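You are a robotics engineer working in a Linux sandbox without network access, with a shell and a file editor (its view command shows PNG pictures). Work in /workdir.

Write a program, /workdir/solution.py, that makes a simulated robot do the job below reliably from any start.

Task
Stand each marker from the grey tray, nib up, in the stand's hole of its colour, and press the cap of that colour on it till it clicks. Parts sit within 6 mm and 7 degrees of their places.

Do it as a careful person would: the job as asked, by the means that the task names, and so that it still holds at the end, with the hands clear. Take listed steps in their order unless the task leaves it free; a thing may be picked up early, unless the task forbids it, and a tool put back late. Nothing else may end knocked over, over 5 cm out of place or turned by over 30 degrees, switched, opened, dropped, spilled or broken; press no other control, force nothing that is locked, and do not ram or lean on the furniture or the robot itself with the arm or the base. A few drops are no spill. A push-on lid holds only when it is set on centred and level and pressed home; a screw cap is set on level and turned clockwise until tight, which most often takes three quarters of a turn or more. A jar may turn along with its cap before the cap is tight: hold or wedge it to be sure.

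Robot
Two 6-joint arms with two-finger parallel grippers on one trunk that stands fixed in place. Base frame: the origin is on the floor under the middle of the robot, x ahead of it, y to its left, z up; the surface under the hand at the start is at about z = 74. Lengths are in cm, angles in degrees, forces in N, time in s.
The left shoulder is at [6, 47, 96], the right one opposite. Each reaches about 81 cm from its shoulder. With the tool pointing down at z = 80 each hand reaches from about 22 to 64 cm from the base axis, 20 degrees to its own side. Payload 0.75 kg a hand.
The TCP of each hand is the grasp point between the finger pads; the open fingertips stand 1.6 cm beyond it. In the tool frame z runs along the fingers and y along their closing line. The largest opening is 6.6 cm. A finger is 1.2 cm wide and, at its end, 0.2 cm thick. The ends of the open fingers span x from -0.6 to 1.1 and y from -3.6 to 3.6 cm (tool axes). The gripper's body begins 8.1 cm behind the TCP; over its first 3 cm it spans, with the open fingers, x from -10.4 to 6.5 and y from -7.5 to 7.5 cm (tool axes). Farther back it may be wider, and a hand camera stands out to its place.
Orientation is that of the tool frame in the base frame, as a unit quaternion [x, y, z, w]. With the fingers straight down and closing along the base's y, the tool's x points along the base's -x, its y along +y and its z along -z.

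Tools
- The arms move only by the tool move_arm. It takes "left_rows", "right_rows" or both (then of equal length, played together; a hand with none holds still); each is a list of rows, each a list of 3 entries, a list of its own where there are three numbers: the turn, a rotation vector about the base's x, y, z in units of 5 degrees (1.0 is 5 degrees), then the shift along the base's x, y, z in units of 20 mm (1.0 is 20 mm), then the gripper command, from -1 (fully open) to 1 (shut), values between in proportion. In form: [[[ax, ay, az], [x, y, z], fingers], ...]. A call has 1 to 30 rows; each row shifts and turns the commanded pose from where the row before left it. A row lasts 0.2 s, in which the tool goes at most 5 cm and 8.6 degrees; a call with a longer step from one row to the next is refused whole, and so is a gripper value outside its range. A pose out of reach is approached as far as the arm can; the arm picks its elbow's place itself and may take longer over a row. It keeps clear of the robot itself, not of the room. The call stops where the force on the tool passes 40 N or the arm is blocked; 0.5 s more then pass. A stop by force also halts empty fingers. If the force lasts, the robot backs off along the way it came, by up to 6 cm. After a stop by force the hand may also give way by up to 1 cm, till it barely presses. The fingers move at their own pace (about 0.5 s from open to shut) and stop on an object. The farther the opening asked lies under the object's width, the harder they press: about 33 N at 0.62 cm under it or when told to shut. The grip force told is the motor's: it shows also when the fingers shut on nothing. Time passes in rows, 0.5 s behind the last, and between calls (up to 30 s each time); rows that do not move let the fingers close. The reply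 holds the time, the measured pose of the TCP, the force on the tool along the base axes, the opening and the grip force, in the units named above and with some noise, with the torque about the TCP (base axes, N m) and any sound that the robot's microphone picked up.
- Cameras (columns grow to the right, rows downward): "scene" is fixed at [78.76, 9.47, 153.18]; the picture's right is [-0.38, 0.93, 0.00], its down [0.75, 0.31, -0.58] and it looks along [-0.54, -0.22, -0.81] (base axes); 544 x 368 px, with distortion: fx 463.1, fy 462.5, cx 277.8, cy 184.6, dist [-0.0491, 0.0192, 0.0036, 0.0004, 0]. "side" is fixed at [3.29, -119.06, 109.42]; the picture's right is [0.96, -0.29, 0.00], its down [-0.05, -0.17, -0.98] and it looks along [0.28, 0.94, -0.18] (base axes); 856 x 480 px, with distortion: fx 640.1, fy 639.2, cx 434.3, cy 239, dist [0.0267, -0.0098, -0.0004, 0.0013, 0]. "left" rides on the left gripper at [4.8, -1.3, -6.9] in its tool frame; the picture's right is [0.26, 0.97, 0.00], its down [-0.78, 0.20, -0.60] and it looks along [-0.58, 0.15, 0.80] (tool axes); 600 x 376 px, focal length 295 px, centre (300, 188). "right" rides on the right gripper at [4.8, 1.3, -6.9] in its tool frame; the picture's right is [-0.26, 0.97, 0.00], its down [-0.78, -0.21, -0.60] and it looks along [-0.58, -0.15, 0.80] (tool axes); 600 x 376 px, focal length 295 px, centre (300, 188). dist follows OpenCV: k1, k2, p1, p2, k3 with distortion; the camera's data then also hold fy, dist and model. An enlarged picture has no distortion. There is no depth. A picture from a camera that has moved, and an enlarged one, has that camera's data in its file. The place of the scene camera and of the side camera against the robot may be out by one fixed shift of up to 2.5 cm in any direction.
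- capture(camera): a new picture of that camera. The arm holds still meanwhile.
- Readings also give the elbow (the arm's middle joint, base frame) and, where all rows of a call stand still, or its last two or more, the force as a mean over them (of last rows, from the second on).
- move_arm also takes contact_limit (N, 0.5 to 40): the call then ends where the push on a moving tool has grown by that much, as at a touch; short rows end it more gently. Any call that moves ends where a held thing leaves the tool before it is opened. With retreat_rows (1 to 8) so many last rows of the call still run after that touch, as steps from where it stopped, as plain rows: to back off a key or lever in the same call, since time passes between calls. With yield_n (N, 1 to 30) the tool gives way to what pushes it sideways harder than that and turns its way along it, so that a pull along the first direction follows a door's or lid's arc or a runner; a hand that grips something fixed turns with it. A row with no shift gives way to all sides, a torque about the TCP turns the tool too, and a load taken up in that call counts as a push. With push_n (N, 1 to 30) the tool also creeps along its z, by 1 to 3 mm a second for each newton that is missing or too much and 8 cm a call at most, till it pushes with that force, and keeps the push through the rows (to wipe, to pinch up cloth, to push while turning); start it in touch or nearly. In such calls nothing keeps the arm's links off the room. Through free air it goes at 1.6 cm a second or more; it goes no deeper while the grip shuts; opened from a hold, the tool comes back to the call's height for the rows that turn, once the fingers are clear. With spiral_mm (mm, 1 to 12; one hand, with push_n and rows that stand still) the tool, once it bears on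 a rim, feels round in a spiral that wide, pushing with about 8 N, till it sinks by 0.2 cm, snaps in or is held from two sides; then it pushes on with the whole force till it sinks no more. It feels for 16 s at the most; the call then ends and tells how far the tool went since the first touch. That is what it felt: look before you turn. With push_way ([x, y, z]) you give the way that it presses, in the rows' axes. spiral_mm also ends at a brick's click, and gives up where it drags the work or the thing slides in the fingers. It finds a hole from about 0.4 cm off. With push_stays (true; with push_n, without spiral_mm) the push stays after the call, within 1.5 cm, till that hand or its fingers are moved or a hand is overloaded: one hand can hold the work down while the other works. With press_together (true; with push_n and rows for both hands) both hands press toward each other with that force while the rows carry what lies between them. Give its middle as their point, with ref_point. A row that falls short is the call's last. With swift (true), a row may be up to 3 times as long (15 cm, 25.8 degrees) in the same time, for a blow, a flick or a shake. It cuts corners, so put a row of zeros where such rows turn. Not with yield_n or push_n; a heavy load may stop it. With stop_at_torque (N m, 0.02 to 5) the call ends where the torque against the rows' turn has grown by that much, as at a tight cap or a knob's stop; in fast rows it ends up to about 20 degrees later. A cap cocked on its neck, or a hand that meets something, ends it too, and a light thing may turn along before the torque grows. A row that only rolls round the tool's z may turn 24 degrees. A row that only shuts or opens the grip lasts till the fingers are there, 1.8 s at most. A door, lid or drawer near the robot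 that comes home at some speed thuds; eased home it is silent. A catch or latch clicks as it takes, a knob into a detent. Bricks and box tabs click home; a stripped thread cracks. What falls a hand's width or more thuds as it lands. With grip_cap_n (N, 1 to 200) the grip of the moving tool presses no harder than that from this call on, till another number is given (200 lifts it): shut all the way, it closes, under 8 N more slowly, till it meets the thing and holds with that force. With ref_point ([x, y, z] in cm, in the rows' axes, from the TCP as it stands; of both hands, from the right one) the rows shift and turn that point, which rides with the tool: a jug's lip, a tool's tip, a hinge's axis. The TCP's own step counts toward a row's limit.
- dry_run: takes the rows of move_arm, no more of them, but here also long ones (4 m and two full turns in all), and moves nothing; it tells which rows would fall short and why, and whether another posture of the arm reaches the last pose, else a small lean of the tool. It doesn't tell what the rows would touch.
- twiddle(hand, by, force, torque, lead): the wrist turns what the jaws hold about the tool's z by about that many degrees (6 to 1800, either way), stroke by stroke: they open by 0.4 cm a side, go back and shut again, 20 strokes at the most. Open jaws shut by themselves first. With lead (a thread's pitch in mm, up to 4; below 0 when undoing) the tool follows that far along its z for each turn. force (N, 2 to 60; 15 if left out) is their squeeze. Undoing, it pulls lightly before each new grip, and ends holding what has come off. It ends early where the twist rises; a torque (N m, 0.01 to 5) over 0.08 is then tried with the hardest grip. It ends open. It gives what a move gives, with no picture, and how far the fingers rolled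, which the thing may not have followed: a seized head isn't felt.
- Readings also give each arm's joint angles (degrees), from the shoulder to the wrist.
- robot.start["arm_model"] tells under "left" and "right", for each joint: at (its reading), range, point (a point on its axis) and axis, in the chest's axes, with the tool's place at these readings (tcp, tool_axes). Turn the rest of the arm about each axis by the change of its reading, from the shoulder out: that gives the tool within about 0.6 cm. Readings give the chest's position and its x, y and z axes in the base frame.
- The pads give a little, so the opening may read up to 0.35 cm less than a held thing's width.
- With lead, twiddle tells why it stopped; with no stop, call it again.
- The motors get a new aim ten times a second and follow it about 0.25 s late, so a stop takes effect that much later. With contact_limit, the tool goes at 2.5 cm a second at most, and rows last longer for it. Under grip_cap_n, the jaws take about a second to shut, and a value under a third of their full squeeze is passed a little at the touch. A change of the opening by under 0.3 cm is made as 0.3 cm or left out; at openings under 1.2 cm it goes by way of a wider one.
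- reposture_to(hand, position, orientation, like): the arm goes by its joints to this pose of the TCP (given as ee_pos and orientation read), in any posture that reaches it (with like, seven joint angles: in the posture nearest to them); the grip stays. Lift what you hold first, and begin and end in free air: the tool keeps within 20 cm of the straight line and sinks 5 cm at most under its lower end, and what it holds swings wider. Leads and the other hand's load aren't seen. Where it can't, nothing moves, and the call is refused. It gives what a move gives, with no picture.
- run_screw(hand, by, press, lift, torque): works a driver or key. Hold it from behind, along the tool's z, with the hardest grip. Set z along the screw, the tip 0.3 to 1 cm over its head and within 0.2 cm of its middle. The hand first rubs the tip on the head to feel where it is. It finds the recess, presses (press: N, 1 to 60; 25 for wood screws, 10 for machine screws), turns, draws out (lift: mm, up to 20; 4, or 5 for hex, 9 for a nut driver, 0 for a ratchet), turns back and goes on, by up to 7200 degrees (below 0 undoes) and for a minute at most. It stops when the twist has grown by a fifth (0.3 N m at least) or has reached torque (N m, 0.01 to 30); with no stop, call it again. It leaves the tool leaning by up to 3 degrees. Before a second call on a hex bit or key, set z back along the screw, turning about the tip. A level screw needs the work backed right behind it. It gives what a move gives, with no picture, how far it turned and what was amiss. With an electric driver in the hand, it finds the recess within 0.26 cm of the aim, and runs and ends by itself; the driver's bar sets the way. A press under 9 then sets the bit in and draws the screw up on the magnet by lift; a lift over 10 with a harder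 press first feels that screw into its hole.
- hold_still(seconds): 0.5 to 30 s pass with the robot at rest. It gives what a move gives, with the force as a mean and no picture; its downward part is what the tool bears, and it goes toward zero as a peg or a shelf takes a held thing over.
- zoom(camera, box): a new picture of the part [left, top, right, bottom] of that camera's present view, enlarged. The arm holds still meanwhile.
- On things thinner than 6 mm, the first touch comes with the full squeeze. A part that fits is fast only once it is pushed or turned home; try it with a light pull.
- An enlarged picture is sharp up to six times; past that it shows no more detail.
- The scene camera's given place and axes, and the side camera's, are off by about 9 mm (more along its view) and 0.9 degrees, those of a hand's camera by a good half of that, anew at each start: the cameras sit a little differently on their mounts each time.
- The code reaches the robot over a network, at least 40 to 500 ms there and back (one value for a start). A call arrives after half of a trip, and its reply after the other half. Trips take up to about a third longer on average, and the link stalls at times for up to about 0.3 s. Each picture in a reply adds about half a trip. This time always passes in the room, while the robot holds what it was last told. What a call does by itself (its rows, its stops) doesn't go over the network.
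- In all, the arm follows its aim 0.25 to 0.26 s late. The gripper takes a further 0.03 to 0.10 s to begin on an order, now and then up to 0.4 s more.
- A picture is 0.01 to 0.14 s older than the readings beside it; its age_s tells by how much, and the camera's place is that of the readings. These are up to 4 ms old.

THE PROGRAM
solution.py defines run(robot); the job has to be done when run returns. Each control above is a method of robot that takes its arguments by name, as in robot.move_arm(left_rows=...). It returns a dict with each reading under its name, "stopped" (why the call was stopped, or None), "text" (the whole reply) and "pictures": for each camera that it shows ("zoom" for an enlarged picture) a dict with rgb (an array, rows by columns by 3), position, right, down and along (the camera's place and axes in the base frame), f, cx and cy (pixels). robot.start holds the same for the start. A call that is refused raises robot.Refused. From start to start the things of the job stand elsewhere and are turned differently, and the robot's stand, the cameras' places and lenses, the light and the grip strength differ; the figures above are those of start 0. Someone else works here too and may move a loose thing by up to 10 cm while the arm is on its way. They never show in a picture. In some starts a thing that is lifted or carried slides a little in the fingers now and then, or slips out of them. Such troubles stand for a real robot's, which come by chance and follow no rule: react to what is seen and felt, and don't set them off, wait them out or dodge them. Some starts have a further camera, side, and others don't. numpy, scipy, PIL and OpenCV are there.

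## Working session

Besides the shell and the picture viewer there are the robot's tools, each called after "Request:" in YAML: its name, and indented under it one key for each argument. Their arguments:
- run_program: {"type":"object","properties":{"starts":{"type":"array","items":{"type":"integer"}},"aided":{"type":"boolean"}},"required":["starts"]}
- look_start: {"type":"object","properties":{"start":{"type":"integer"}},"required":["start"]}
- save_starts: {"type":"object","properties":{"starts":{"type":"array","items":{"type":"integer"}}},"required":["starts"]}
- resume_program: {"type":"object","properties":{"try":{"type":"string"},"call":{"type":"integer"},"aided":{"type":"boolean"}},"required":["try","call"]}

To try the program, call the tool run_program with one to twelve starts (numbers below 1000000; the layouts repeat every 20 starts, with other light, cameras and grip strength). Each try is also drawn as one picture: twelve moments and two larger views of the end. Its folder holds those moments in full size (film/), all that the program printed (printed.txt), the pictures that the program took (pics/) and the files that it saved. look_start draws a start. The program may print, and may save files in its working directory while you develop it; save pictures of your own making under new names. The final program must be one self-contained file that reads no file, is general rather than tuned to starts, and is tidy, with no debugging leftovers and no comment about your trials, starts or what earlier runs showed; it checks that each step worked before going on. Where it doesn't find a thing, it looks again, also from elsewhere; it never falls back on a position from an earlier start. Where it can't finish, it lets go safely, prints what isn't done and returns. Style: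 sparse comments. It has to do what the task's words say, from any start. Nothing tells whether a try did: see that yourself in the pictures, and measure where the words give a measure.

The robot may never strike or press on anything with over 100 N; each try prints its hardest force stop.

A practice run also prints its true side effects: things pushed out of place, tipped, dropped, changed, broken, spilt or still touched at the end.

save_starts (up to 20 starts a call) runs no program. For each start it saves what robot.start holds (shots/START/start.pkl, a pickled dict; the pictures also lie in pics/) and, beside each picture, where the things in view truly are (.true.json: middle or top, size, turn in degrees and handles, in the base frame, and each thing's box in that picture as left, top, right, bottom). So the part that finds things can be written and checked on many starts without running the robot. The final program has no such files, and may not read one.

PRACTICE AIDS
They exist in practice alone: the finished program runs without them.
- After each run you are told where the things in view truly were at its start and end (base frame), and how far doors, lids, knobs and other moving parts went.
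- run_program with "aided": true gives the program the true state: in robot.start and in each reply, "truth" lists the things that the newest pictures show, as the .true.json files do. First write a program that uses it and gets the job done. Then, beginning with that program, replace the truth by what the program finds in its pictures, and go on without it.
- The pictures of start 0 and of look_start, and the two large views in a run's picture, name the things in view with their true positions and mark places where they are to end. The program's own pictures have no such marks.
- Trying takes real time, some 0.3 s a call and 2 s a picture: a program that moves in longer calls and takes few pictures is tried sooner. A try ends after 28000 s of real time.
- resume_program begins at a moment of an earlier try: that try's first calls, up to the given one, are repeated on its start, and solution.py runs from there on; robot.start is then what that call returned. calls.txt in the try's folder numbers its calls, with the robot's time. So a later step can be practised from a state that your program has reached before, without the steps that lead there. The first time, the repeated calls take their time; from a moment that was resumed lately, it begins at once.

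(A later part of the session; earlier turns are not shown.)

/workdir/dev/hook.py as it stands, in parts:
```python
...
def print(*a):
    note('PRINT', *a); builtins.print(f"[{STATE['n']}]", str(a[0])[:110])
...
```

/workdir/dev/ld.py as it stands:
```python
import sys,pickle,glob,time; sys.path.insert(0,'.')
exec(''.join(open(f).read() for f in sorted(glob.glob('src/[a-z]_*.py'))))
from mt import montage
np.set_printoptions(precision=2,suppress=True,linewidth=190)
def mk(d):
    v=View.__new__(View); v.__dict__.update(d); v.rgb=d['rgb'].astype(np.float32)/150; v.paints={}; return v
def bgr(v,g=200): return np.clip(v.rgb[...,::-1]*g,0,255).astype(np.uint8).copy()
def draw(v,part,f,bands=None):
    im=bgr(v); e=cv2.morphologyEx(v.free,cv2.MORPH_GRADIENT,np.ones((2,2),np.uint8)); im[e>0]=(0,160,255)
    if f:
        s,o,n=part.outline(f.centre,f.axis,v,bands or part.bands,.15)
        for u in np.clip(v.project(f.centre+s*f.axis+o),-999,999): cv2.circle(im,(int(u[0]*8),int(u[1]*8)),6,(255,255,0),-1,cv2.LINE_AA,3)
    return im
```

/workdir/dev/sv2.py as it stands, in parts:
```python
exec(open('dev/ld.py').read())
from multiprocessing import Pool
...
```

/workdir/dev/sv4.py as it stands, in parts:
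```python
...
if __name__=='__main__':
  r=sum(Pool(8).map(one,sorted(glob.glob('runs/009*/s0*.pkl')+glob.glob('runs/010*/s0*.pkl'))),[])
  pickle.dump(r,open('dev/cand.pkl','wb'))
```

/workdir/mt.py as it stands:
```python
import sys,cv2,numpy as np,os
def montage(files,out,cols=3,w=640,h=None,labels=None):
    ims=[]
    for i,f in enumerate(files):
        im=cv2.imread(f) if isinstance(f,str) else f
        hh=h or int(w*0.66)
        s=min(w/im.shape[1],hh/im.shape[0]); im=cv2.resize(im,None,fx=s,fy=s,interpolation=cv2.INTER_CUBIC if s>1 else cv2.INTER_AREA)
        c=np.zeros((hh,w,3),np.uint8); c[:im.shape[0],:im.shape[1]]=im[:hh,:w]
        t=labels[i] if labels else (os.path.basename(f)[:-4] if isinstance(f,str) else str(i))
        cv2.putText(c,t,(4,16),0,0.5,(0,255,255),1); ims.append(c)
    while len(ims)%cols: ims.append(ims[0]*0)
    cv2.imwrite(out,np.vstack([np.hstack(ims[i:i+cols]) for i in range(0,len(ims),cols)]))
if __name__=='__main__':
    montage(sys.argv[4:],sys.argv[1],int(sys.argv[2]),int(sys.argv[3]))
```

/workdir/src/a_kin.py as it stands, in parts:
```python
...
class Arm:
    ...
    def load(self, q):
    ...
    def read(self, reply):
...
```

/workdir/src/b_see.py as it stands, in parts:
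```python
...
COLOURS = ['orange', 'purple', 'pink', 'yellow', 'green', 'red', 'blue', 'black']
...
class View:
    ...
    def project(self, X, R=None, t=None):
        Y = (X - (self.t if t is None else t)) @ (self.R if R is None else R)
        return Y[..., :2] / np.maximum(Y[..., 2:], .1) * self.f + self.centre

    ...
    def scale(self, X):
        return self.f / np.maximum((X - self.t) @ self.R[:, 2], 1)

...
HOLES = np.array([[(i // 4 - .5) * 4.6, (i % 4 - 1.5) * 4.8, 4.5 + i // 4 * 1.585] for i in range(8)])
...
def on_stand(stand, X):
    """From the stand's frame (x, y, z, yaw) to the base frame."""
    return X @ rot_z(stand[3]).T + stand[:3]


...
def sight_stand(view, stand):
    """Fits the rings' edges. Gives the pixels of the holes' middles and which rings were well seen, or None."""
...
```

Request:
run_program:
  starts: [4,5,6,10,11,14]
  aided: true

```text
start 4: the program ran to its end; ended at 1512 s after 651 calls; force stops 0; side effects: none; picture: runs/011_start4/film.png
truly, at the start (base frame, cm): yellow sketch marker middle [47.2, 12.5, 75.1], turned -90.0 degrees; pink sketch marker middle [47.2, -15.5, 75.1], turned -90.0 degrees; purple sketch marker middle [47.2, 21.5, 75.1], turned -90.0 degrees; orange sketch marker middle [47.2, -24.5, 75.1], turned -90.0 degrees; black whiteboard marker middle [46.5, 17.0, 75.2], turned -90.0 degrees; blue whiteboard marker middle [46.5, -29.0, 75.2], turned -90.0 degrees; red whiteboard marker middle [46.5, 26.0, 75.2], turned -90.0 degrees; green whiteboard marker middle [46.5, -20.0, 75.2], turned -90.0 degrees; black cap middle [36.8, 25.8, 74.8], turned -110.0 degrees; blue cap middle [44.7, 31.3, 74.8], turned 162.0 degrees; red cap middle [37.2, -21.5, 74.8], turned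 77.0 degrees; green cap middle [42.9, 9.5, 75.2], turned 68.0 degrees; yellow cap middle [47.0, -7.9, 75.1], turned 104.0 degrees; pink cap middle [36.5, 1.2, 74.7], turned 8.0 degrees; purple cap middle [54.9, 16.7, 75.1], turned -63.0 degrees; orange cap middle [42.4, -12.1, 75.1], turned 39.0 degrees
truly, at the end (base frame, cm): yellow sketch marker middle [52.3, 5.7, 81.5], turned -103.0 degrees; pink sketch marker middle [52.3, 1.0, 81.5], turned -67.0 degrees; purple sketch marker middle [52.2, -3.8, 81.5], turned -113.0 degrees; orange sketch marker middle [52.2, -8.7, 81.5], turned -80.0 degrees; black whiteboard marker middle [56.9, 5.7, 82.4], turned -108.0 degrees; blue whiteboard marker middle [56.9, 1.0, 82.4], turned -75.0 degrees; red whiteboard marker middle [56.9, -3.8, 82.4], turned -114.0 degrees; green whiteboard marker middle [56.9, -8.7, 82.4], turned -78.0 degrees; black cap middle [56.9, 5.7, 87.4], turned 164.0 degrees; blue cap middle [56.9, 1.0, 87.4], turned 152.0 degrees; red cap middle [56.9, -3.8, 87.4], turned -35.0 degrees; green cap middle [56.9, -8.7, 87.4], turned 154.0 degrees; yellow cap middle [52.3, 5.7, 87.4], turned -154.0 degrees; pink cap middle [52.3, 1.0, 87.4], turned 119.0 degrees; purple cap middle [52.3, -3.8, 87.4], turned 137.0 degrees; orange cap middle [52.2, -8.7, 87.4], turned -164.0 degrees
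[113] the red cap is not where it was
[651] All markers stand in their holes with their caps on.

start 5: the program ran to its end; ended at 1954 s after 789 calls; force stops 1, the hardest at 40 N; side effects: none; picture: runs/011_start5/film.png
truly, at the start (base frame, cm): yellow sketch marker middle [37.2, 7.5, 75.1], turned -90.0 degrees; pink sketch marker middle [37.2, -20.5, 75.1], turned -90.0 degrees; purple sketch marker middle [37.2, 16.5, 75.1], turned -90.0 degrees; orange sketch marker middle [37.2, -29.5, 75.1], turned -90.0 degrees; black whiteboard marker middle [36.5, 12.0, 75.2], turned -90.0 degrees; blue whiteboard marker middle [36.5, -34.0, 75.2], turned -90.0 degrees; red whiteboard marker middle [36.5, 21.0, 75.2], turned -90.0 degrees; green whiteboard marker middle [36.5, -25.0, 75.2], turned -90.0 degrees; black cap middle [34.3, -16.8, 75.2], turned -175.0 degrees; blue cap middle [27.3, 3.1, 74.8], turned -178.0 degrees; red cap middle [26.9, -36.4, 74.8], turned -58.0 degrees; green cap middle [27.5, -9.3, 74.8], turned 88.0 degrees; yellow cap middle [46.0, -18.3, 75.1], turned 7.0 degrees; pink cap middle [27.3, 6.3, 74.7], turned 88.0 degrees; purple cap middle [29.1, 26.2, 74.7], turned -179.0 degrees; orange cap middle [46.3, -23.4, 75.1], turned 38.0 degrees
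truly, at the end (base frame, cm): yellow sketch marker middle [42.4, 0.6, 81.5], turned -104.0 degrees; pink sketch marker middle [42.4, -4.2, 81.5], turned -74.0 degrees; purple sketch marker middle [42.5, -8.9, 81.5], turned -120.0 degrees; orange sketch marker middle [42.5, -13.7, 81.5], turned -86.0 degrees; black whiteboard marker middle [47.0, 0.6, 82.4], turned -107.0 degrees; blue whiteboard marker middle [47.1, -4.2, 82.4], turned -76.0 degrees; red whiteboard marker middle [47.2, -9.0, 82.4], turned -123.0 degrees; green whiteboard marker middle [47.1, -13.8, 82.4], turned -91.0 degrees; black cap middle [47.0, 0.6, 87.4], turned -166.0 degrees; blue cap middle [47.1, -4.2, 87.4], turned 176.0 degrees; red cap middle [47.2, -9.0, 87.4], turned -165.0 degrees; green cap middle [47.1, -13.8, 87.4], turned -160.0 degrees; yellow cap middle [42.5, 0.5, 87.4], turned 169.0 degrees; pink cap middle [42.4, -4.2, 87.4], turned 166.0 degrees; purple cap middle [42.5, -8.9, 87.4], turned 164.0 degrees; orange cap middle [42.5, -13.7, 87.4], turned 166.0 degrees
[165] the fingers missed the blue cap
[205] the fingers missed the blue cap
[306] the green marker does not show in the hand
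[367] the green marker does not show in the hand
[789] All markers stand in their holes with their caps on.

start 6: the program ran to its end; ended at 2462 s after 996 calls; force stops 0; side effects: none; picture: runs/011_start6/film.png
truly, at the start (base frame, cm): yellow sketch marker middle [47.2, 7.5, 75.1], turned -90.0 degrees; pink sketch marker middle [47.2, -20.5, 75.1], turned -90.0 degrees; purple sketch marker middle [47.2, 16.5, 75.1], turned -90.0 degrees; orange sketch marker middle [47.2, -29.5, 75.1], turned -90.0 degrees; black whiteboard marker middle [46.5, 12.0, 75.2], turned -90.0 degrees; blue whiteboard marker middle [46.5, -34.0, 75.2], turned -90.0 degrees; red whiteboard marker middle [46.5, 21.0, 75.2], turned -90.0 degrees; green whiteboard marker middle [46.5, -25.0, 75.2], turned -90.0 degrees; black cap middle [46.5, 3.6, 75.2], turned -130.0 degrees; blue cap middle [56.1, 6.6, 75.2], turned -159.0 degrees; red cap middle [36.9, -2.6, 74.8], turned 70.0 degrees; green cap middle [36.0, 17.2, 74.8], turned 20.0 degrees; yellow cap middle [42.1, -12.9, 75.1], turned 132.0 degrees; pink cap middle [37.7, -10.8, 74.7], turned -95.0 degrees; purple cap middle [42.7, 4.6, 75.1], turned 77.0 degrees; orange cap middle [56.1, -18.7, 75.1], turned 125.0 degrees
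truly, at the end (base frame, cm): yellow sketch marker middle [52.2, 0.8, 81.5], turned -111.0 degrees; pink sketch marker middle [52.2, -4.0, 81.5], turned -70.0 degrees; purple sketch marker middle [52.2, -8.7, 81.5], turned -120.0 degrees; orange sketch marker middle [47.2, -29.3, 75.1], turned -90.0 degrees; black whiteboard marker middle [56.9, 0.8, 82.4], turned -114.0 degrees; blue whiteboard marker middle [56.9, -3.8, 82.4], turned -74.0 degrees; red whiteboard marker middle [57.0, -8.6, 82.4], turned -123.0 degrees; green whiteboard marker middle [56.9, -13.4, 82.4], turned -75.0 degrees; black cap middle [56.9, 0.8, 87.4], turned -171.0 degrees; blue cap middle [56.9, -3.8, 87.4], turned 150.0 degrees; red cap middle [57.0, -8.6, 87.4], turned -174.0 degrees; green cap middle [56.9, -13.4, 87.4], turned -174.0 degrees; yellow cap middle [52.2, 0.8, 87.4], turned 175.0 degrees; pink cap middle [52.3, -4.0, 87.4], turned -172.0 degrees; purple cap middle [52.3, -8.7, 87.4], turned 159.0 degrees; orange cap middle [56.0, -18.5, 75.1], turned -155.0 degrees
[542] no steady view of the orange cap
[590] no steady view of the orange cap
[638] no steady view of the orange cap
[754] no steady view of the orange cap
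[802] no steady view of the orange cap
[850] no steady view of the orange cap
[898] no steady view of the orange cap
[946] no steady view of the orange cap
[994] no steady view of the orange cap
[996] Not done: orange marker, orange cap

start 10: the program ran to its end; ended at 1369 s after 550 calls; force stops 0; side effects: none; picture: runs/011_start10/film.png
truly, at the start (base frame, cm): yellow sketch marker middle [39.3, 14.7, 75.2], turned -78.0 degrees; pink sketch marker middle [45.2, -12.6, 75.2], turned -78.0 degrees; purple sketch marker middle [37.5, 23.5, 75.2], turned -78.0 degrees; orange sketch marker middle [47.1, -21.4, 75.2], turned -78.0 degrees; black whiteboard marker middle [37.7, 19.0, 75.3], turned -78.0 degrees; blue whiteboard marker middle [47.3, -26.0, 75.3], turned -78.0 degrees; red whiteboard marker middle [35.8, 27.8, 75.2], turned -78.0 degrees; green whiteboard marker middle [45.4, -17.2, 75.3], turned -78.0 degrees; black cap middle [32.9, -20.0, 74.8], turned 71.0 degrees; blue cap middle [39.2, -0.5, 75.2], turned -63.0 degrees; red cap middle [36.3, -6.6, 75.2], turned -98.0 degrees; green cap middle [51.5, 35.3, 74.8], turned 173.0 degrees; yellow cap middle [40.7, -26.8, 75.2], turned 122.0 degrees; pink cap middle [35.7, 8.9, 75.1], turned -56.0 degrees; purple cap middle [33.0, 10.8, 75.1], turned -126.0 degrees; orange cap middle [39.9, 35.6, 74.7], turned 53.0 degrees
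truly, at the end (base frame, cm): yellow sketch marker middle [45.6, 9.1, 81.6], turned -97.0 degrees; pink sketch marker middle [46.8, 4.4, 81.6], turned -58.0 degrees; purple sketch marker middle [47.9, -0.2, 81.6], turned -104.0 degrees; orange sketch marker middle [48.8, -4.8, 81.7], turned -42.0 degrees; black whiteboard marker middle [50.3, 10.2, 82.5], turned -107.0 degrees; blue whiteboard marker middle [51.3, 5.6, 82.5], turned -78.0 degrees; red whiteboard marker middle [52.3, 0.8, 82.6], turned -106.0 degrees; green whiteboard marker middle [53.3, -3.9, 82.6], turned -78.0 degrees; black cap middle [50.3, 10.2, 87.6], turned -153.0 degrees; blue cap middle [51.3, 5.6, 87.6], turned -155.0 degrees; red cap middle [52.3, 0.8, 87.6], turned -152.0 degrees; green cap middle [53.3, -3.9, 87.6], turned 167.0 degrees; yellow cap middle [45.6, 9.1, 87.5], turned 155.0 degrees; pink cap middle [46.8, 4.4, 87.5], turned 175.0 degrees; purple cap middle [47.8, -0.2, 87.5], turned 153.0 degrees; orange cap middle [48.8, -4.8, 87.5], turned 168.0 degrees
[550] All markers stand in their holes with their caps on.

start 11: the program ran to its end; ended at 1369 s after 636 calls; force stops 0; side effects: none; picture: runs/011_start11/film.png
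truly, at the start (base frame, cm): yellow sketch marker middle [42.2, 7.5, 75.1], turned -90.0 degrees; pink sketch marker middle [42.2, -20.5, 75.1], turned -90.0 degrees; purple sketch marker middle [42.2, 16.5, 75.1], turned -90.0 degrees; orange sketch marker middle [42.2, -29.5, 75.1], turned -90.0 degrees; black whiteboard marker middle [41.5, 12.0, 75.2], turned -90.0 degrees; blue whiteboard marker middle [41.5, -34.0, 75.2], turned -90.0 degrees; red whiteboard marker middle [41.5, 21.0, 75.2], turned -90.0 degrees; green whiteboard marker middle [41.5, -25.0, 75.2], turned -90.0 degrees; black cap middle [41.5, -15.3, 75.2], turned -132.0 degrees; blue cap middle [32.3, -27.3, 74.8], turned -175.0 degrees; red cap middle [37.4, -2.4, 75.2], turned 158.0 degrees; green cap middle [32.3, -4.8, 74.8], turned -81.0 degrees; yellow cap middle [31.7, 1.2, 74.7], turned 52.0 degrees; pink cap middle [32.5, -20.5, 74.7], turned -82.0 degrees; purple cap middle [31.3, -14.1, 74.7], turned 77.0 degrees; orange cap middle [50.8, 18.3, 75.1], turned 75.0 degrees
truly, at the end (base frame, cm): yellow sketch marker middle [47.3, 0.8, 81.5], turned -116.0 degrees; pink sketch marker middle [47.3, -4.1, 81.5], turned -76.0 degrees; purple sketch marker middle [47.3, -8.8, 81.5], turned -122.0 degrees; orange sketch marker middle [47.2, -13.7, 81.5], turned -90.0 degrees; black whiteboard marker middle [51.9, 0.7, 82.4], turned -115.0 degrees; blue whiteboard marker middle [52.0, -4.0, 82.4], turned -75.0 degrees; red whiteboard marker middle [51.9, -8.9, 82.4], turned -126.0 degrees; green whiteboard marker middle [51.9, -13.7, 82.4], turned -73.0 degrees; black cap middle [51.9, 0.7, 87.4], turned -164.0 degrees; blue cap middle [52.0, -4.0, 87.4], turned -144.0 degrees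; red cap middle [51.9, -8.9, 87.4], turned 118.0 degrees; green cap middle [51.9, -13.7, 87.4], turned -168.0 degrees; yellow cap middle [47.4, 0.8, 87.4], turned 169.0 degrees; pink cap middle [47.3, -4.1, 87.4], turned -161.0 degrees; purple cap middle [47.3, -8.8, 87.4], turned -166.0 degrees; orange cap middle [47.2, -13.7, 87.4], turned 155.0 degrees
[636] All markers stand in their holes with their caps on.

start 14: the program ran to its end; ended at 1606 s after 647 calls; force stops 0; side effects: none; picture: runs/011_start14/film.png
truly, at the start (base frame, cm): yellow sketch marker middle [37.2, 12.5, 75.1], turned -90.0 degrees; pink sketch marker middle [37.2, -15.5, 75.1], turned -90.0 degrees; purple sketch marker middle [37.2, 21.5, 75.1], turned -90.0 degrees; orange sketch marker middle [37.2, -24.5, 75.1], turned -90.0 degrees; black whiteboard marker middle [36.5, 17.0, 75.2], turned -90.0 degrees; blue whiteboard marker middle [36.5, -29.0, 75.2], turned -90.0 degrees; red whiteboard marker middle [36.5, 26.0, 75.2], turned -90.0 degrees; green whiteboard marker middle [36.5, -20.0, 75.2], turned -90.0 degrees; black cap middle [34.7, -9.4, 75.2], turned -77.0 degrees; blue cap middle [30.1, -10.8, 75.2], turned 105.0 degrees; red cap middle [37.1, 9.2, 75.2], turned -97.0 degrees; green cap middle [27.5, -22.6, 74.8], turned 87.0 degrees; yellow cap middle [46.2, 14.8, 75.1], turned 25.0 degrees; pink cap middle [37.9, -12.6, 75.1], turned 68.0 degrees; purple cap middle [46.0, -15.1, 75.1], turned 11.0 degrees; orange cap middle [27.4, 5.1, 74.7], turned 81.0 degrees
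truly, at the end (base frame, cm): yellow sketch marker middle [42.4, 5.8, 81.5], turned -103.0 degrees; pink sketch marker middle [42.4, 1.0, 81.5], turned -73.0 degrees; purple sketch marker middle [42.3, -3.9, 81.5], turned -101.0 degrees; orange sketch marker middle [42.3, -8.6, 81.5], turned -75.0 degrees; black whiteboard marker middle [47.0, 5.8, 82.4], turned -106.0 degrees; blue whiteboard marker middle [47.0, 1.0, 82.4], turned -73.0 degrees; red whiteboard marker middle [47.1, -3.8, 82.4], turned -115.0 degrees; green whiteboard marker middle [47.0, -8.5, 82.4], turned -75.0 degrees; black cap middle [47.0, 5.8, 87.4], turned -96.0 degrees; blue cap middle [47.0, 1.0, 87.4], turned 172.0 degrees; red cap middle [47.1, -3.8, 87.4], turned 145.0 degrees; green cap middle [47.0, -8.5, 87.4], turned -167.0 degrees; yellow cap middle [42.4, 5.8, 87.4], turned 166.0 degrees; pink cap middle [42.4, 1.0, 87.4], turned 172.0 degrees; purple cap middle [42.4, -3.9, 87.4], turned 173.0 degrees; orange cap middle [42.3, -8.6, 87.4], turned 155.0 degrees
[163] the fingers missed the blue cap
[647] All markers stand in their holes with their caps on.
```

```bash
cd /workdir; grep -v "survey [a-z]* [mc]\|   F \[" runs/011_start6/log.txt | awk -F'[][ ]' '$2>=510 && $2<=592' | cut -c1-190; echo; grep "stopped" runs/011_start5/log.txt | cut -c1-260; grep -v "survey [a-z]* [mc]\|   F \[" runs/011_start5/log.txt | awk -F'[][ ]' '($2>=140 && $2<=250) || ($2>=285 && $2<=430)' | cut -c1-190
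```

```text
[510 1174s] < bring [51.86 -4.14 88.58] high -0.01
[511 1176s] < bring [51.86 -4.14 87.  ] high 0.02
[512 1178s] < bring [51.87 -4.14 86.  ] high 0.10
[514 1180s] move_arm right  {'heard': 'snap'} F [ 0.7 -1.3  4.9] w 1.31
[515 1182s] > let_go 1.31 [51.04 -4.58 88.14] [  54.   41.   93. -115.   41.  136.]
[519 1186s] standing pink cap q 0.74 c [51.88 -4.18 87.54] yaw 151 tilt 0.4 | err [-0.32 -0.18  0.14] tyaw -172.0 ttilt 0 off [-0.12  0.08 -0.02]
[519 1186s] > shift orange cap
[524 1206s] near orange cap q 0.81 c [ 55.54 -18.55  75.19] yaw 129 tilt 90.3 | err [-0.46 -0.05  0.09] tyaw -156.0 ttilt 91 cert 0.20 m 0.20
[527 1217s] near orange cap q 0.76 c [ 55.68 -18.8   75.07] yaw 129 tilt 89.0 | err [-0.32 -0.3  -0.03] tyaw -156.0 ttilt 91 cert 0.30 m 0.09
[530 1228s] near orange cap q 0.80 c [ 55.51 -18.57  75.2 ] yaw 129 tilt 90.4 | err [-0.49 -0.07  0.1 ] tyaw -156.0 ttilt 91 cert 0.49 m 0.19
[533 1238s] near orange cap q 0.78 c [ 55.67 -18.79  75.07] yaw 129 tilt 89.0 | err [-0.33 -0.29 -0.03] tyaw -156.0 ttilt 91 cert 0.57 m 0.08
[536 1249s] near orange cap q 0.81 c [ 55.51 -18.55  75.2 ] yaw 129 tilt 90.4 | err [-0.49 -0.05  0.1 ] tyaw -156.0 ttilt 91 cert 0.79 m 0.21
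[539 1259s] near orange cap q 0.77 c [ 55.67 -18.78  75.07] yaw 129 tilt 89.1 | err [-0.33 -0.28 -0.03] tyaw -156.0 ttilt 91 cert 0.87 m 0.08
[542 1270s] near orange cap q 0.80 c [ 55.52 -18.55  75.19] yaw 129 tilt 90.4 | err [-0.48 -0.05  0.09] tyaw -156.0 ttilt 91 cert 1.07 m 0.20
[542 1270s] ! shift no steady view of the orange cap
[542 1270s] PRINT no steady view of the orange cap
[542 1270s] > survey 
[568 1321s] survey views 12
[568 1321s] > shift orange cap
[572 1338s] near orange cap q 0.82 c [ 55.54 -18.59  75.21] yaw 129 tilt 90.4 | err [-0.46 -0.09  0.11] tyaw -156.0 ttilt 91 cert 1.28 m 0.21
[575 1348s] near orange cap q 0.81 c [ 55.66 -18.77  75.09] yaw 129 tilt 89.0 | err [-0.34 -0.27 -0.01] tyaw -156.0 ttilt 91 cert 1.41 m 0.13
[578 1359s] near orange cap q 0.83 c [ 55.53 -18.59  75.21] yaw 129 tilt 90.4 | err [-0.47 -0.09  0.11] tyaw -156.0 ttilt 91 cert 1.64 m 0.23
[581 1369s] near orange cap q 0.79 c [ 55.67 -18.77  75.09] yaw 129 tilt 89.1 | err [-0.33 -0.27 -0.01] tyaw -156.0 ttilt 91 cert 1.77 m 0.13
[584 1380s] near orange cap q 0.84 c [ 55.53 -18.6   75.22] yaw 129 tilt 90.4 | err [-0.47 -0.1   0.12] tyaw -156.0 ttilt 91 cert 2.00 m 0.23
[587 1390s] near orange cap q 0.80 c [ 55.66 -18.79  75.09] yaw 129 tilt 89.1 | err [-0.34 -0.29 -0.01] tyaw -156.0 ttilt 91 cert 2.11 m 0.11
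[590 1401s] near orange cap q 0.82 c [ 55.53 -18.61  75.22] yaw 129 tilt 90.6 | err [-0.47 -0.11  0.12] tyaw -156.0 ttilt 91 cert 2.33 m 0.22
[590 1401s] ! shift no steady view of the orange cap
[590 1401s] PRINT no steady view of the orange cap
[590 1401s] > survey 

[201 534s] move_arm left stopped in row 3 (left hand): the force on the tool passed its limit at 40 N (the readings are from after the stop); the commanded pose is now the measured one  F [-0.7  2.3 -0.3] w 2.69
[140 388s] held blue marker q 0.64 c [47.23 -4.16 87.86] yaw 82 tilt 0.1 | err [ 0.33 -0.06  0.06] tyaw -76.0 ttilt 0 slid [-0.28  0.03 -0.02] [-0.1  -0.23  0.26]
[142 393s] < bring [47.24 -4.07 81.02] high 0.07
[143 396s] < bring [47.24 -4.07 79.32] high -0.01
[144 398s] < bring [47.24 -4.07 76.87] high -0.01
[144 398s] > let_go 1.5 [46.38 -4.28 83.83] [  60.   43.   97. -114.   46.  142.]
[148 403s] standing blue marker q 0.78 c [47.11 -4.01 82.48] yaw -76 tilt 0.3 | err [0.21 0.09 0.08] tyaw -76.0 ttilt 0 off [-0.13  0.06  0.03]
[153 424s] near blue cap q 0.70 c [27.63  2.8  74.86] yaw -90 tilt 90.2 | err [ 0.33 -0.3   0.06] tyaw -178.0 ttilt 91 cert 0.20 m 0.19
[153 424s] > take blue cap left cost 5.2 gap -0.14 open 2.18 c [0.4  0.   1.11] tilt 0 q [-68.  42.  86.  12.  49.  14.]
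[160 437s] settle 3 [ 0.09 -0.21  0.6 ] 0.52
[161 439s] settle 1 [ 0.09 -0.22  0.59] 0.52
[162 441s] settle 1 [ 0.1  -0.23  0.58] 0.48
[163 442s] settle 1 [ 0.11 -0.25  0.59] 0.49
[165 446s] ! take the fingers missed the blue cap
[165 446s] PRINT the fingers missed the blue cap
[165 446s] > survey 
[190 496s] survey views 12
[194 521s] near blue cap q 0.67 c [27.62  2.77 74.84] yaw -90 tilt 90.2 | err [ 0.32 -0.33  0.04] tyaw -178.0 ttilt 91 cert 0.43 m 0.21
[194 521s] > take blue cap left cost 8.1 gap -0.36 open 2.68 c [0.4  0.   0.88] tilt 0 q [-64.  44.  81.   0.  54.  26.]
[200 533s] settle 3 [ 0.3  -0.33  1.04] 0.91
[201 534s] move_arm left stopped in row 3 (left hand): the force on the tool passed its limit at 40 N (the readings are from after the stop); the commanded pose is now the measured one  F [-
[201 534s] settle 1 [ 0.25 -0.35  1.05] 0.83
[202 536s] settle 1 [ 0.27 -0.36  1.05] 0.81
[203 538s] settle 1 [ 0.29 -0.35  1.04] 0.79
[205 542s] ! take the fingers missed the blue cap
[205 542s] PRINT the fingers missed the blue cap
[205 542s] > survey 
[230 593s] survey views 12
[234 617s] near blue cap q 0.92 c [27.63  3.08 74.81] yaw -90 tilt 90.5 | err [ 0.33 -0.02  0.01] tyaw -178.0 ttilt 91 cert 0.79 m 0.36
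[234 617s] > take blue cap left cost 5.1 gap -0.13 open 2.18 c [0.4 0.  1.2] tilt 10 q [-69.  48.  75.  14.  64.  13.]
[238 626s] < take 1.44
[244 642s] held blue cap q 0.72 c [47.21 -4.1  91.47] yaw -80 tilt 0.7 | err [0.31 0.   0.17] tyaw 176.0 ttilt 1 slid [-0.11  0.05 -0.01] [-0.04  0.32  0.25]
[244 642s] standing blue marker q 0.60 c [47.34 -4.44 82.44] yaw -62 tilt 1.0 | err [0.14 0.06 0.04] tyaw -76.0 ttilt 0 off [ 0.11 -0.37 -0.  ]
[245 646s] < bring [47.39 -4.53 88.61] high 0.04
[247 646s] held blue cap q 0.74 c [47.41 -4.54 90.35] yaw -60 tilt 0.9 | err [ 0.31 -0.04  0.15] tyaw 176.0 ttilt 1 slid [-0.  0.  0.] [-0.01  0.07  0.08]
[247 646s] standing blue marker q 0.58 c [47.33 -4.44 82.46] yaw -62 tilt 1.0 | err [0.13 0.06 0.06] tyaw -76.0 ttilt 0 off [ 0.09 -0.37  0.01]
[248 648s] < bring [47.38 -4.54 88.63] high 0.06
[249 651s] < bring [47.37 -4.51 86.77] high 0.30
[250 654s] < bring [47.36 -4.5  85.77] high 0.27
[288 736s] < take 1.5
[294 753s] held green marker q 0.41 c [ 47.3  -13.58  87.99] yaw -106 tilt 0.3 | err [0.3  0.02 0.09] tyaw -82.0 ttilt 1 slid [-0.18 -0.04 -0.04] [-0.17  0.24  0.47]
[296 757s] < bring [ 47.26 -13.67  81.02] high 0.01
[297 760s] < bring [ 47.26 -13.67  79.32] high 1.11
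[298 762s] < bring [ 47.26 -13.67  82.02] high -0.57
[300 762s] held green marker q 0.36 c [ 47.2  -13.88  87.29] yaw 42 tilt 0.9 | err [ 0.4  -0.08  0.09] tyaw -83.0 ttilt 1 slid [-0.08  0.01  0.03] [ 0.15  0.16 -0.42]
[302 766s] < bring [ 47.26 -13.67  81.02] high -0.05
[303 769s] < bring [ 47.26 -13.67  79.32] high 1.17
[304 771s] < bring [ 47.26 -13.67  82.02] high -0.64
[306 771s] held green marker q 0.27 c [ 47.17 -13.92  87.22] yaw 26 tilt 0.8 | err [ 0.57 -0.02  0.12] tyaw -82.0 ttilt 3 slid [-0.11  0.01  0.13] [-0.02 -0.26  0.07]
[306 771s] PRINT the green marker does not show in the hand
[307 774s] > put_down green marker
[315 798s] < put_down 
[315 798s] > survey 
[340 849s] survey views 12
[344 870s] near green marker q 0.74 c [34.2  -6.34 75.3 ] yaw -91 tilt 90.4 | err [ 0.3  -0.04  0.1 ] tyaw 179.0 ttilt 90 cert 0.92 m 0.51
[344 870s] > take green marker right cost 0.4 gap 0.37 open 2.68 c [1.09 0.   1.29] tilt 20 q [ 49.  36. 101.  27.  30. 118.]
[350 883s] < take 1.5
[356 901s] held green marker q 0.41 c [ 47.28 -13.65  87.95] yaw -65 tilt 0.4 | err [ 0.28 -0.05  0.05] tyaw -89.0 ttilt 1 slid [-0.19 -0.02 -0.02] [-0.17  0.    0.48]
[357 904s] < bring [ 47.26 -13.67  81.02] high 0.06
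[358 906s] < bring [ 47.26 -13.67  79.32] high 1.19
[359 908s] < bring [ 47.26 -13.67  82.02] high -0.77
[361 908s] held green marker q 0.37 c [ 47.03 -13.8   87.02] yaw 21 tilt 2.3 | err [ 0.43 -0.    0.12] tyaw -87.0 ttilt 3 slid [-0.01  0.02  0.05] [ 0.06  1.07 -0.2 ]
[363 913s] < bring [ 47.26 -13.67  81.02] high -0.06
[364 916s] < bring [ 47.26 -13.67  79.32] high 1.14
[365 918s] < bring [ 47.26 -13.67  82.02] high -0.79
[367 918s] held green marker q 0.26 c [ 47.16 -13.9   87.07] yaw 20 tilt 2.1 | err [0.66 0.   0.07] tyaw -86.0 ttilt 5 slid [-0.13 -0.01  0.16] [ 0.02  0.93 -0.09]
[367 918s] PRINT the green marker does not show in the hand
[368 920s] > put_down green marker
[375 943s] < put_down 
[375 943s] > survey 
[400 994s] survey views 12
[405 1018s] near green marker q 0.62 c [33.98 -1.49 75.3 ] yaw -90 tilt 89.9 | err [0.18 0.01 0.1 ] tyaw 179.0 ttilt 90 cert 1.01 m 0.09
[405 1018s] > take green marker right cost 0.0 gap 0.59 open 2.68 c [1.12 0.   1.09] tilt 10 q [ 56.  44.  82.   8.  46. 141.]
[410 1028s] < take 1.5
[416 1046s] held green marker q 0.35 c [ 47.27 -13.65  88.04] yaw -98 tilt 1.0 | err [ 0.27 -0.05  0.04] tyaw -94.0 ttilt 1 slid [-0.19  0.03  0.01] [-0.22 -0.04  1.22]
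[420 1055s] < bring [ 47.26 -13.67  81.02] high 0.02
[421 1057s] < bring [ 47.26 -13.67  79.32] high 1.20
[422 1059s] < bring [ 47.26 -13.67  82.02] high -0.78
[424 1059s] held green marker q 0.39 c [ 47.06 -13.9   87.05] yaw 3 tilt 3.0 | err [ 0.36 -0.    0.05] tyaw -94.0 ttilt 4 slid [-0.04 -0.02 -0.01] [-0.01  2.13 -0.21]
[427 1066s] < bring [ 47.26 -13.67  81.02] high -0.05
[428 1068s] < bring [ 47.26 -13.67  79.32] high 0.24
[429 1071s] < bring [ 47.26 -13.67  76.87] high -0.08
[429 1071s] > let_go 1.5 [ 46.48 -13.94  83.58] [  60.   47.  103. -106.   71.  150.]
```

```bash
cd /workdir; python3 mt.py view/a.png 1 1200 runs/011_start5/o0294_held_green_marker.jpg runs/011_start5/o0306_held_green_marker.jpg runs/011_start5/o0140_held_blue_marker.jpg; grep -h "held [a-z]* marker" runs/011*/log.txt | awk '{print $4,$7}' | sort | awk '{a[$1]=a[$1]" "$2} END{for(k in a) print k,a[k]}'
```

```text
orange  0.49 0.57 0.58 0.64 0.67
purple  0.60 0.60 0.60 0.61 0.66 0.67
red  0.68 0.69 0.70 0.70 0.75 0.76
yellow  0.55 0.59 0.60 0.60 0.64 0.65
pink  0.52 0.66 0.66 0.67 0.67 0.73
black  0.61 0.62 0.62 0.64 0.67 0.67
green  0.26 0.27 0.35 0.36 0.37 0.39 0.41 0.41 0.46 0.51 0.53 0.54 0.55
blue  0.59 0.61 0.64 0.65 0.67 0.68
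```

View /workdir/view/a.png

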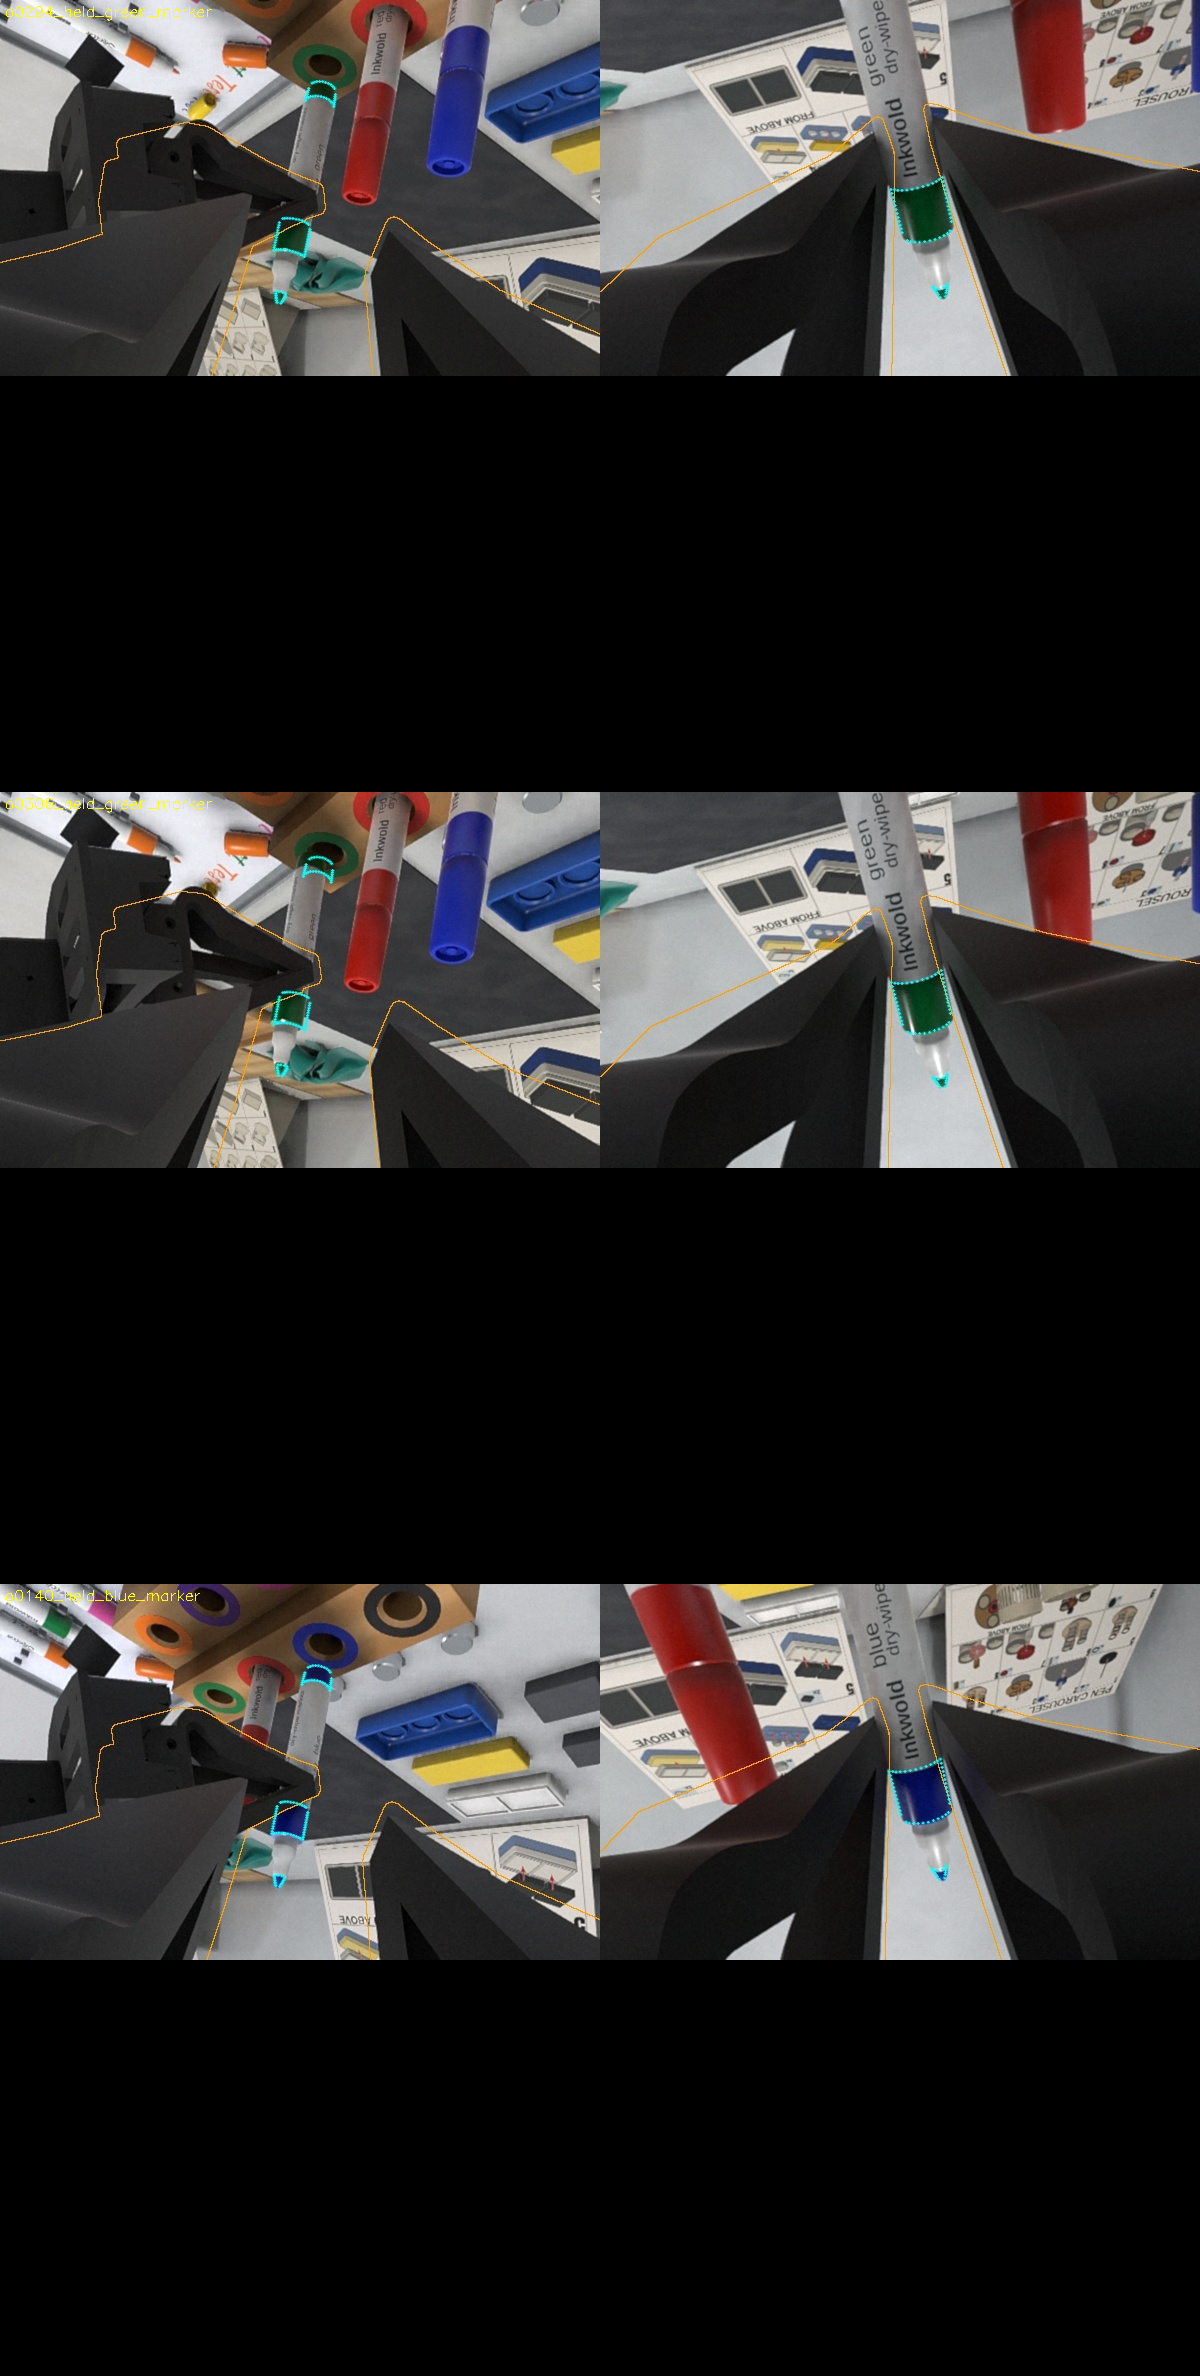

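```bash
cd /workdir; cat > dev/st1.py <<'EOF'
import re,sys,glob,numpy as np
M=[];C=[]
for fn in sorted(sum([glob.glob(f'runs/{a}*/log.txt') for a in sys.argv[1:]],[])):
    cur=None; L=[]
    for l in open(fn):
        m=re.search(r'\] held (\w+) (\w+) q ([\d.]+)',l)
        if m: cur=[fn[5:-8],m[1],m[2],float(m[3]),[],False]; (M if m[2]=='marker' else C).append(cur)
        m=re.search(r'bring .* high (-?[\d.]+)',l)
        if m and cur: cur[4].append(float(m[1]))
        if 'snap' in l and cur: cur[5]=True
M=[m for m in M if len(m[4])>1]; C=[m for m in C if len(m[4])>1]
h=np.array([m[4][1] for m in M]); print('markers',len(M),np.histogram(h,[-1,.1,.2,.3,.45,.6,3])[0])
for m in M:
    if m[4][1]>.3: print(m)
h=np.array([m[4][1] for m in C]); print('caps',len(C),np.histogram(h,[-1,.1,.2,.3,.45,.7,3])[0])
for m in C:
    if m[4][1]>.4 or not m[5]: print(m)
EOF
python3 dev/st1.py 009 010 011; grep -v "survey [a-z]* [mc]\|   F \[" runs/011_start14/log.txt | awk -F'[][ ]' '($2>=148 && $2<=200)' | cut -c1-170;  grep -B6 -A3 "PRINT the red" runs/011_start4/log.txt | cut -c1-170; grep "survey red cap" runs/011_start4/log.txt | cut -c1-170
```

```text
markers 115 [62 28 16  2  2  5]
['010_start9', 'pink', 'marker', 0.68, [-0.03, 0.33, -0.15], False]
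['011_start5', 'green', 'marker', 0.41, [0.01, 1.11, -0.57], False]
['011_start5', 'green', 'marker', 0.36, [-0.05, 1.17, -0.64], False]
['011_start5', 'green', 'marker', 0.41, [0.06, 1.19, -0.77], False]
['011_start5', 'green', 'marker', 0.37, [-0.06, 1.14, -0.79], False]
['011_start5', 'green', 'marker', 0.35, [0.02, 1.2, -0.78], False]
['011_start5', 'black', 'marker', 0.64, [0.01, 0.47, 0.3], False]
['011_start5', 'purple', 'marker', 0.6, [0.05, 0.54, 0.29], False]
['011_start5', 'yellow', 'marker', 0.55, [0.02, 0.34, 0.16], False]
caps 119 [91 12  7  2  2  5]
['009_start0', 'pink', 'cap', 0.81, [0.05, 0.52, 0.09], True]
['009_start0', 'orange', 'cap', 0.83, [-0.05, 0.19, 1.12, -0.81], False]
['009_start0', 'orange', 'cap', 0.77, [0.05, 0.09, 1.01, -0.53], False]
['009_start0', 'orange', 'cap', 0.78, [0.01, 0.13, 1.03, -0.72], False]
['009_start1', 'red', 'cap', 0.88, [-0.02, 1.18, -0.42], False]
['010_start2', 'orange', 'cap', 0.78, [0.08, 0.47, 0.07], True]
['010_start3', 'purple', 'cap', 0.44, [-0.04, 0.76, -0.54], False]
['010_start9', 'green', 'cap', 0.71, [-0.04, 1.49, -0.78], False]
['010_start9', 'green', 'cap', 0.6, [0.02, 1.44, -0.89], False]
['010_start9', 'green', 'cap', 0.58, [0.01, 1.38, -0.96], False]
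['011_start11', 'yellow', 'cap', 0.9, [0.02, -0.14, 0.18, -0.24], False]
['011_start11', 'yellow', 'cap', 0.81, [0.0, -0.17, 0.24, -0.09], False]
[151 411s] near blue cap q 0.78 c [ 30.78 -10.92  75.26] yaw 105 tilt 90.1 | err [ 0.68 -0.12  0.06] tyaw 105.0 ttilt 91 cert 0.19 m 0.18
[151 411s] > take blue cap right cost 2.6 gap 0.07 open 2.68 c [0.4  0.   1.32] tilt 20 q [ 59.  49.  75.  -8.  78. -44.]
[163 434s] ! take the fingers missed the blue cap
[163 434s] PRINT the fingers missed the blue cap
[163 434s] > survey 
[188 483s] survey views 12
[192 508s] near blue cap q 0.84 c [ 30.79 -10.8   75.22] yaw 105 tilt 90.4 | err [ 0.69 -0.    0.02] tyaw 105.0 ttilt 91 cert 0.36 m 0.16
[192 508s] > take blue cap right cost 2.3 gap 0.10 open 2.68 c [0.4  0.   1.24] tilt 10 q [ 57.  44.  82.  -1.  68. -48.]
[199 521s] < take 1.45
[109 294s] move_arm right   F [14.9  7.3  0.3] w 4.5
[110 295s] move_arm right   F [-7.9 -4.1 -2.2] w 6.6
[111 295s] near-bad red cap NONE [58.7, -28.0, 75.2]
[111 295s] > look_aside red cap
[113 301s] near-bad red cap NONE [58.7, -28.0, 75.2]
[113 301s] < look_aside False
[113 301s] PRINT the red cap is not where it was
[118 316s] standing red cap q 0.08 c [57.96 -3.76 87.36] yaw -105 tilt 0.1 | err [-0.74 24.24 12.16] tyaw -1.0 ttilt 91 off [-0.01 -0.03 -0.06]
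[118 316s] < inspect_goal red cap inf
[118 316s] > survey 
[72 194s] survey red cap q 0.94 c [ 38.18 -21.31  74.82] yaw 78 tilt 89.7 | err [0.98 0.19 0.02] tyaw 77.0 ttilt 91 cert 0.02 m 0.13
[143 362s] survey red cap q 0.92 c [ 59.72 -27.91  75.21] yaw 91 tilt 89.6 | err [1.02 0.09 0.01] tyaw -1.0 ttilt 91 cert 0.01 m 0.09
```

```bash
cd /workdir; grep -h "> survey (" runs/011*/log.txt | cut -c1-120; cat > dev/reg1.py <<'EOF'
exec(open('dev/ld.py').read())
for d in sys.argv[1:]:
    stand=pickle.load(open(sorted(glob.glob(d+'/s0*.pkl'))[0],'rb'))[1]; out=[]
    for fn in sorted(glob.glob(d+'/v*_held_*_marker.pkl')):
        tag,kind,col,D,args,t=pickle.load(open(fn,'rb')); v=mk(D[0]); i=COLOURS.index(col)
        s=sight_stand(v,stand); m=on_stand(stand,HOLES[i])
        if not s: out.append(col[:3]+' -'); continue
        e=(s[0][i]-v.project(m))/v.scale(m); out.append(f'{col[:3]} {e} {s[1].sum()}')
    print(d[5:],'; '.join(out))
EOF
python3 dev/reg1.py runs/011*
```

```text
[45 149s] > survey (16, array([49.61,  3.28, 74.51,  0.22]), 0.49)
[47 143s] > survey (17, array([50.42, -6.62, 74.54, -0.01]), 0.42)
[45 150s] > survey (16, array([45.5 , -1.72, 74.45, -0.  ]), 0.34)
[47 148s] > survey (17, array([55.66, -1.34, 74.41,  0.  ]), 0.52)
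[45 154s] > survey (16, array([44.94, -6.48, 74.44,  0.  ]), 0.27)
[45 141s] > survey (16, array([54.3 , -6.67, 74.53,  0.  ]), 0.38)
011_start10 red [0.02 0.01] 6; blu [-0.05 -0.03] 4; gre -; bla -; pur [-0.03 -0.  ] 7; pin [-0.07  0.07] 7; ora [-0.04 -0.02] 7; yel [-0.04 -0.07] 6
011_start11 red [ 0.01 -0.01] 5; blu [ 0.03 -0.01] 6; gre -; bla -; pur [ 0.03 -0.01] 7; pin [ 0.02 -0.03] 7; ora [ 0.04 -0.06] 4; yel [ 0.06 -0.  ] 5
011_start14 red [-0.08 -0.06] 6; blu [ 0.03 -0.05] 6; gre -; bla -; pur [0.02 0.07] 6; pin [ 0.14 -0.02] 7; ora [0.2  0.01] 5; yel [-0.1   0.09] 5
011_start4 red [-0.05 -0.04] 6; blu [ 0.06 -0.02] 6; gre -; bla -; pur [-0.05 -0.05] 7; pin [ 0.01 -0.  ] 7; ora [0.04 0.04] 5; yel [-0.01 -0.04] 4
011_start5 red [ 0.   -0.07] 4; blu [-0.    0.03] 6; gre -; gre -; gre -; gre -; gre -; gre -; gre -; gre -; bla -; pur [-0.4   0.08] 7; pin [-0.01  0.13] 7; ora [-0.04  0.17] 4; yel [-0.2 -0. ] 6
011_start6 red [-0.02  0.01] 4; blu [-0.01 -0.04] 6; gre -; bla -; pur [ 0.22 -0.03] 4; pin [ 0.12 -0.14] 6; yel [0.23 0.02] 6
```

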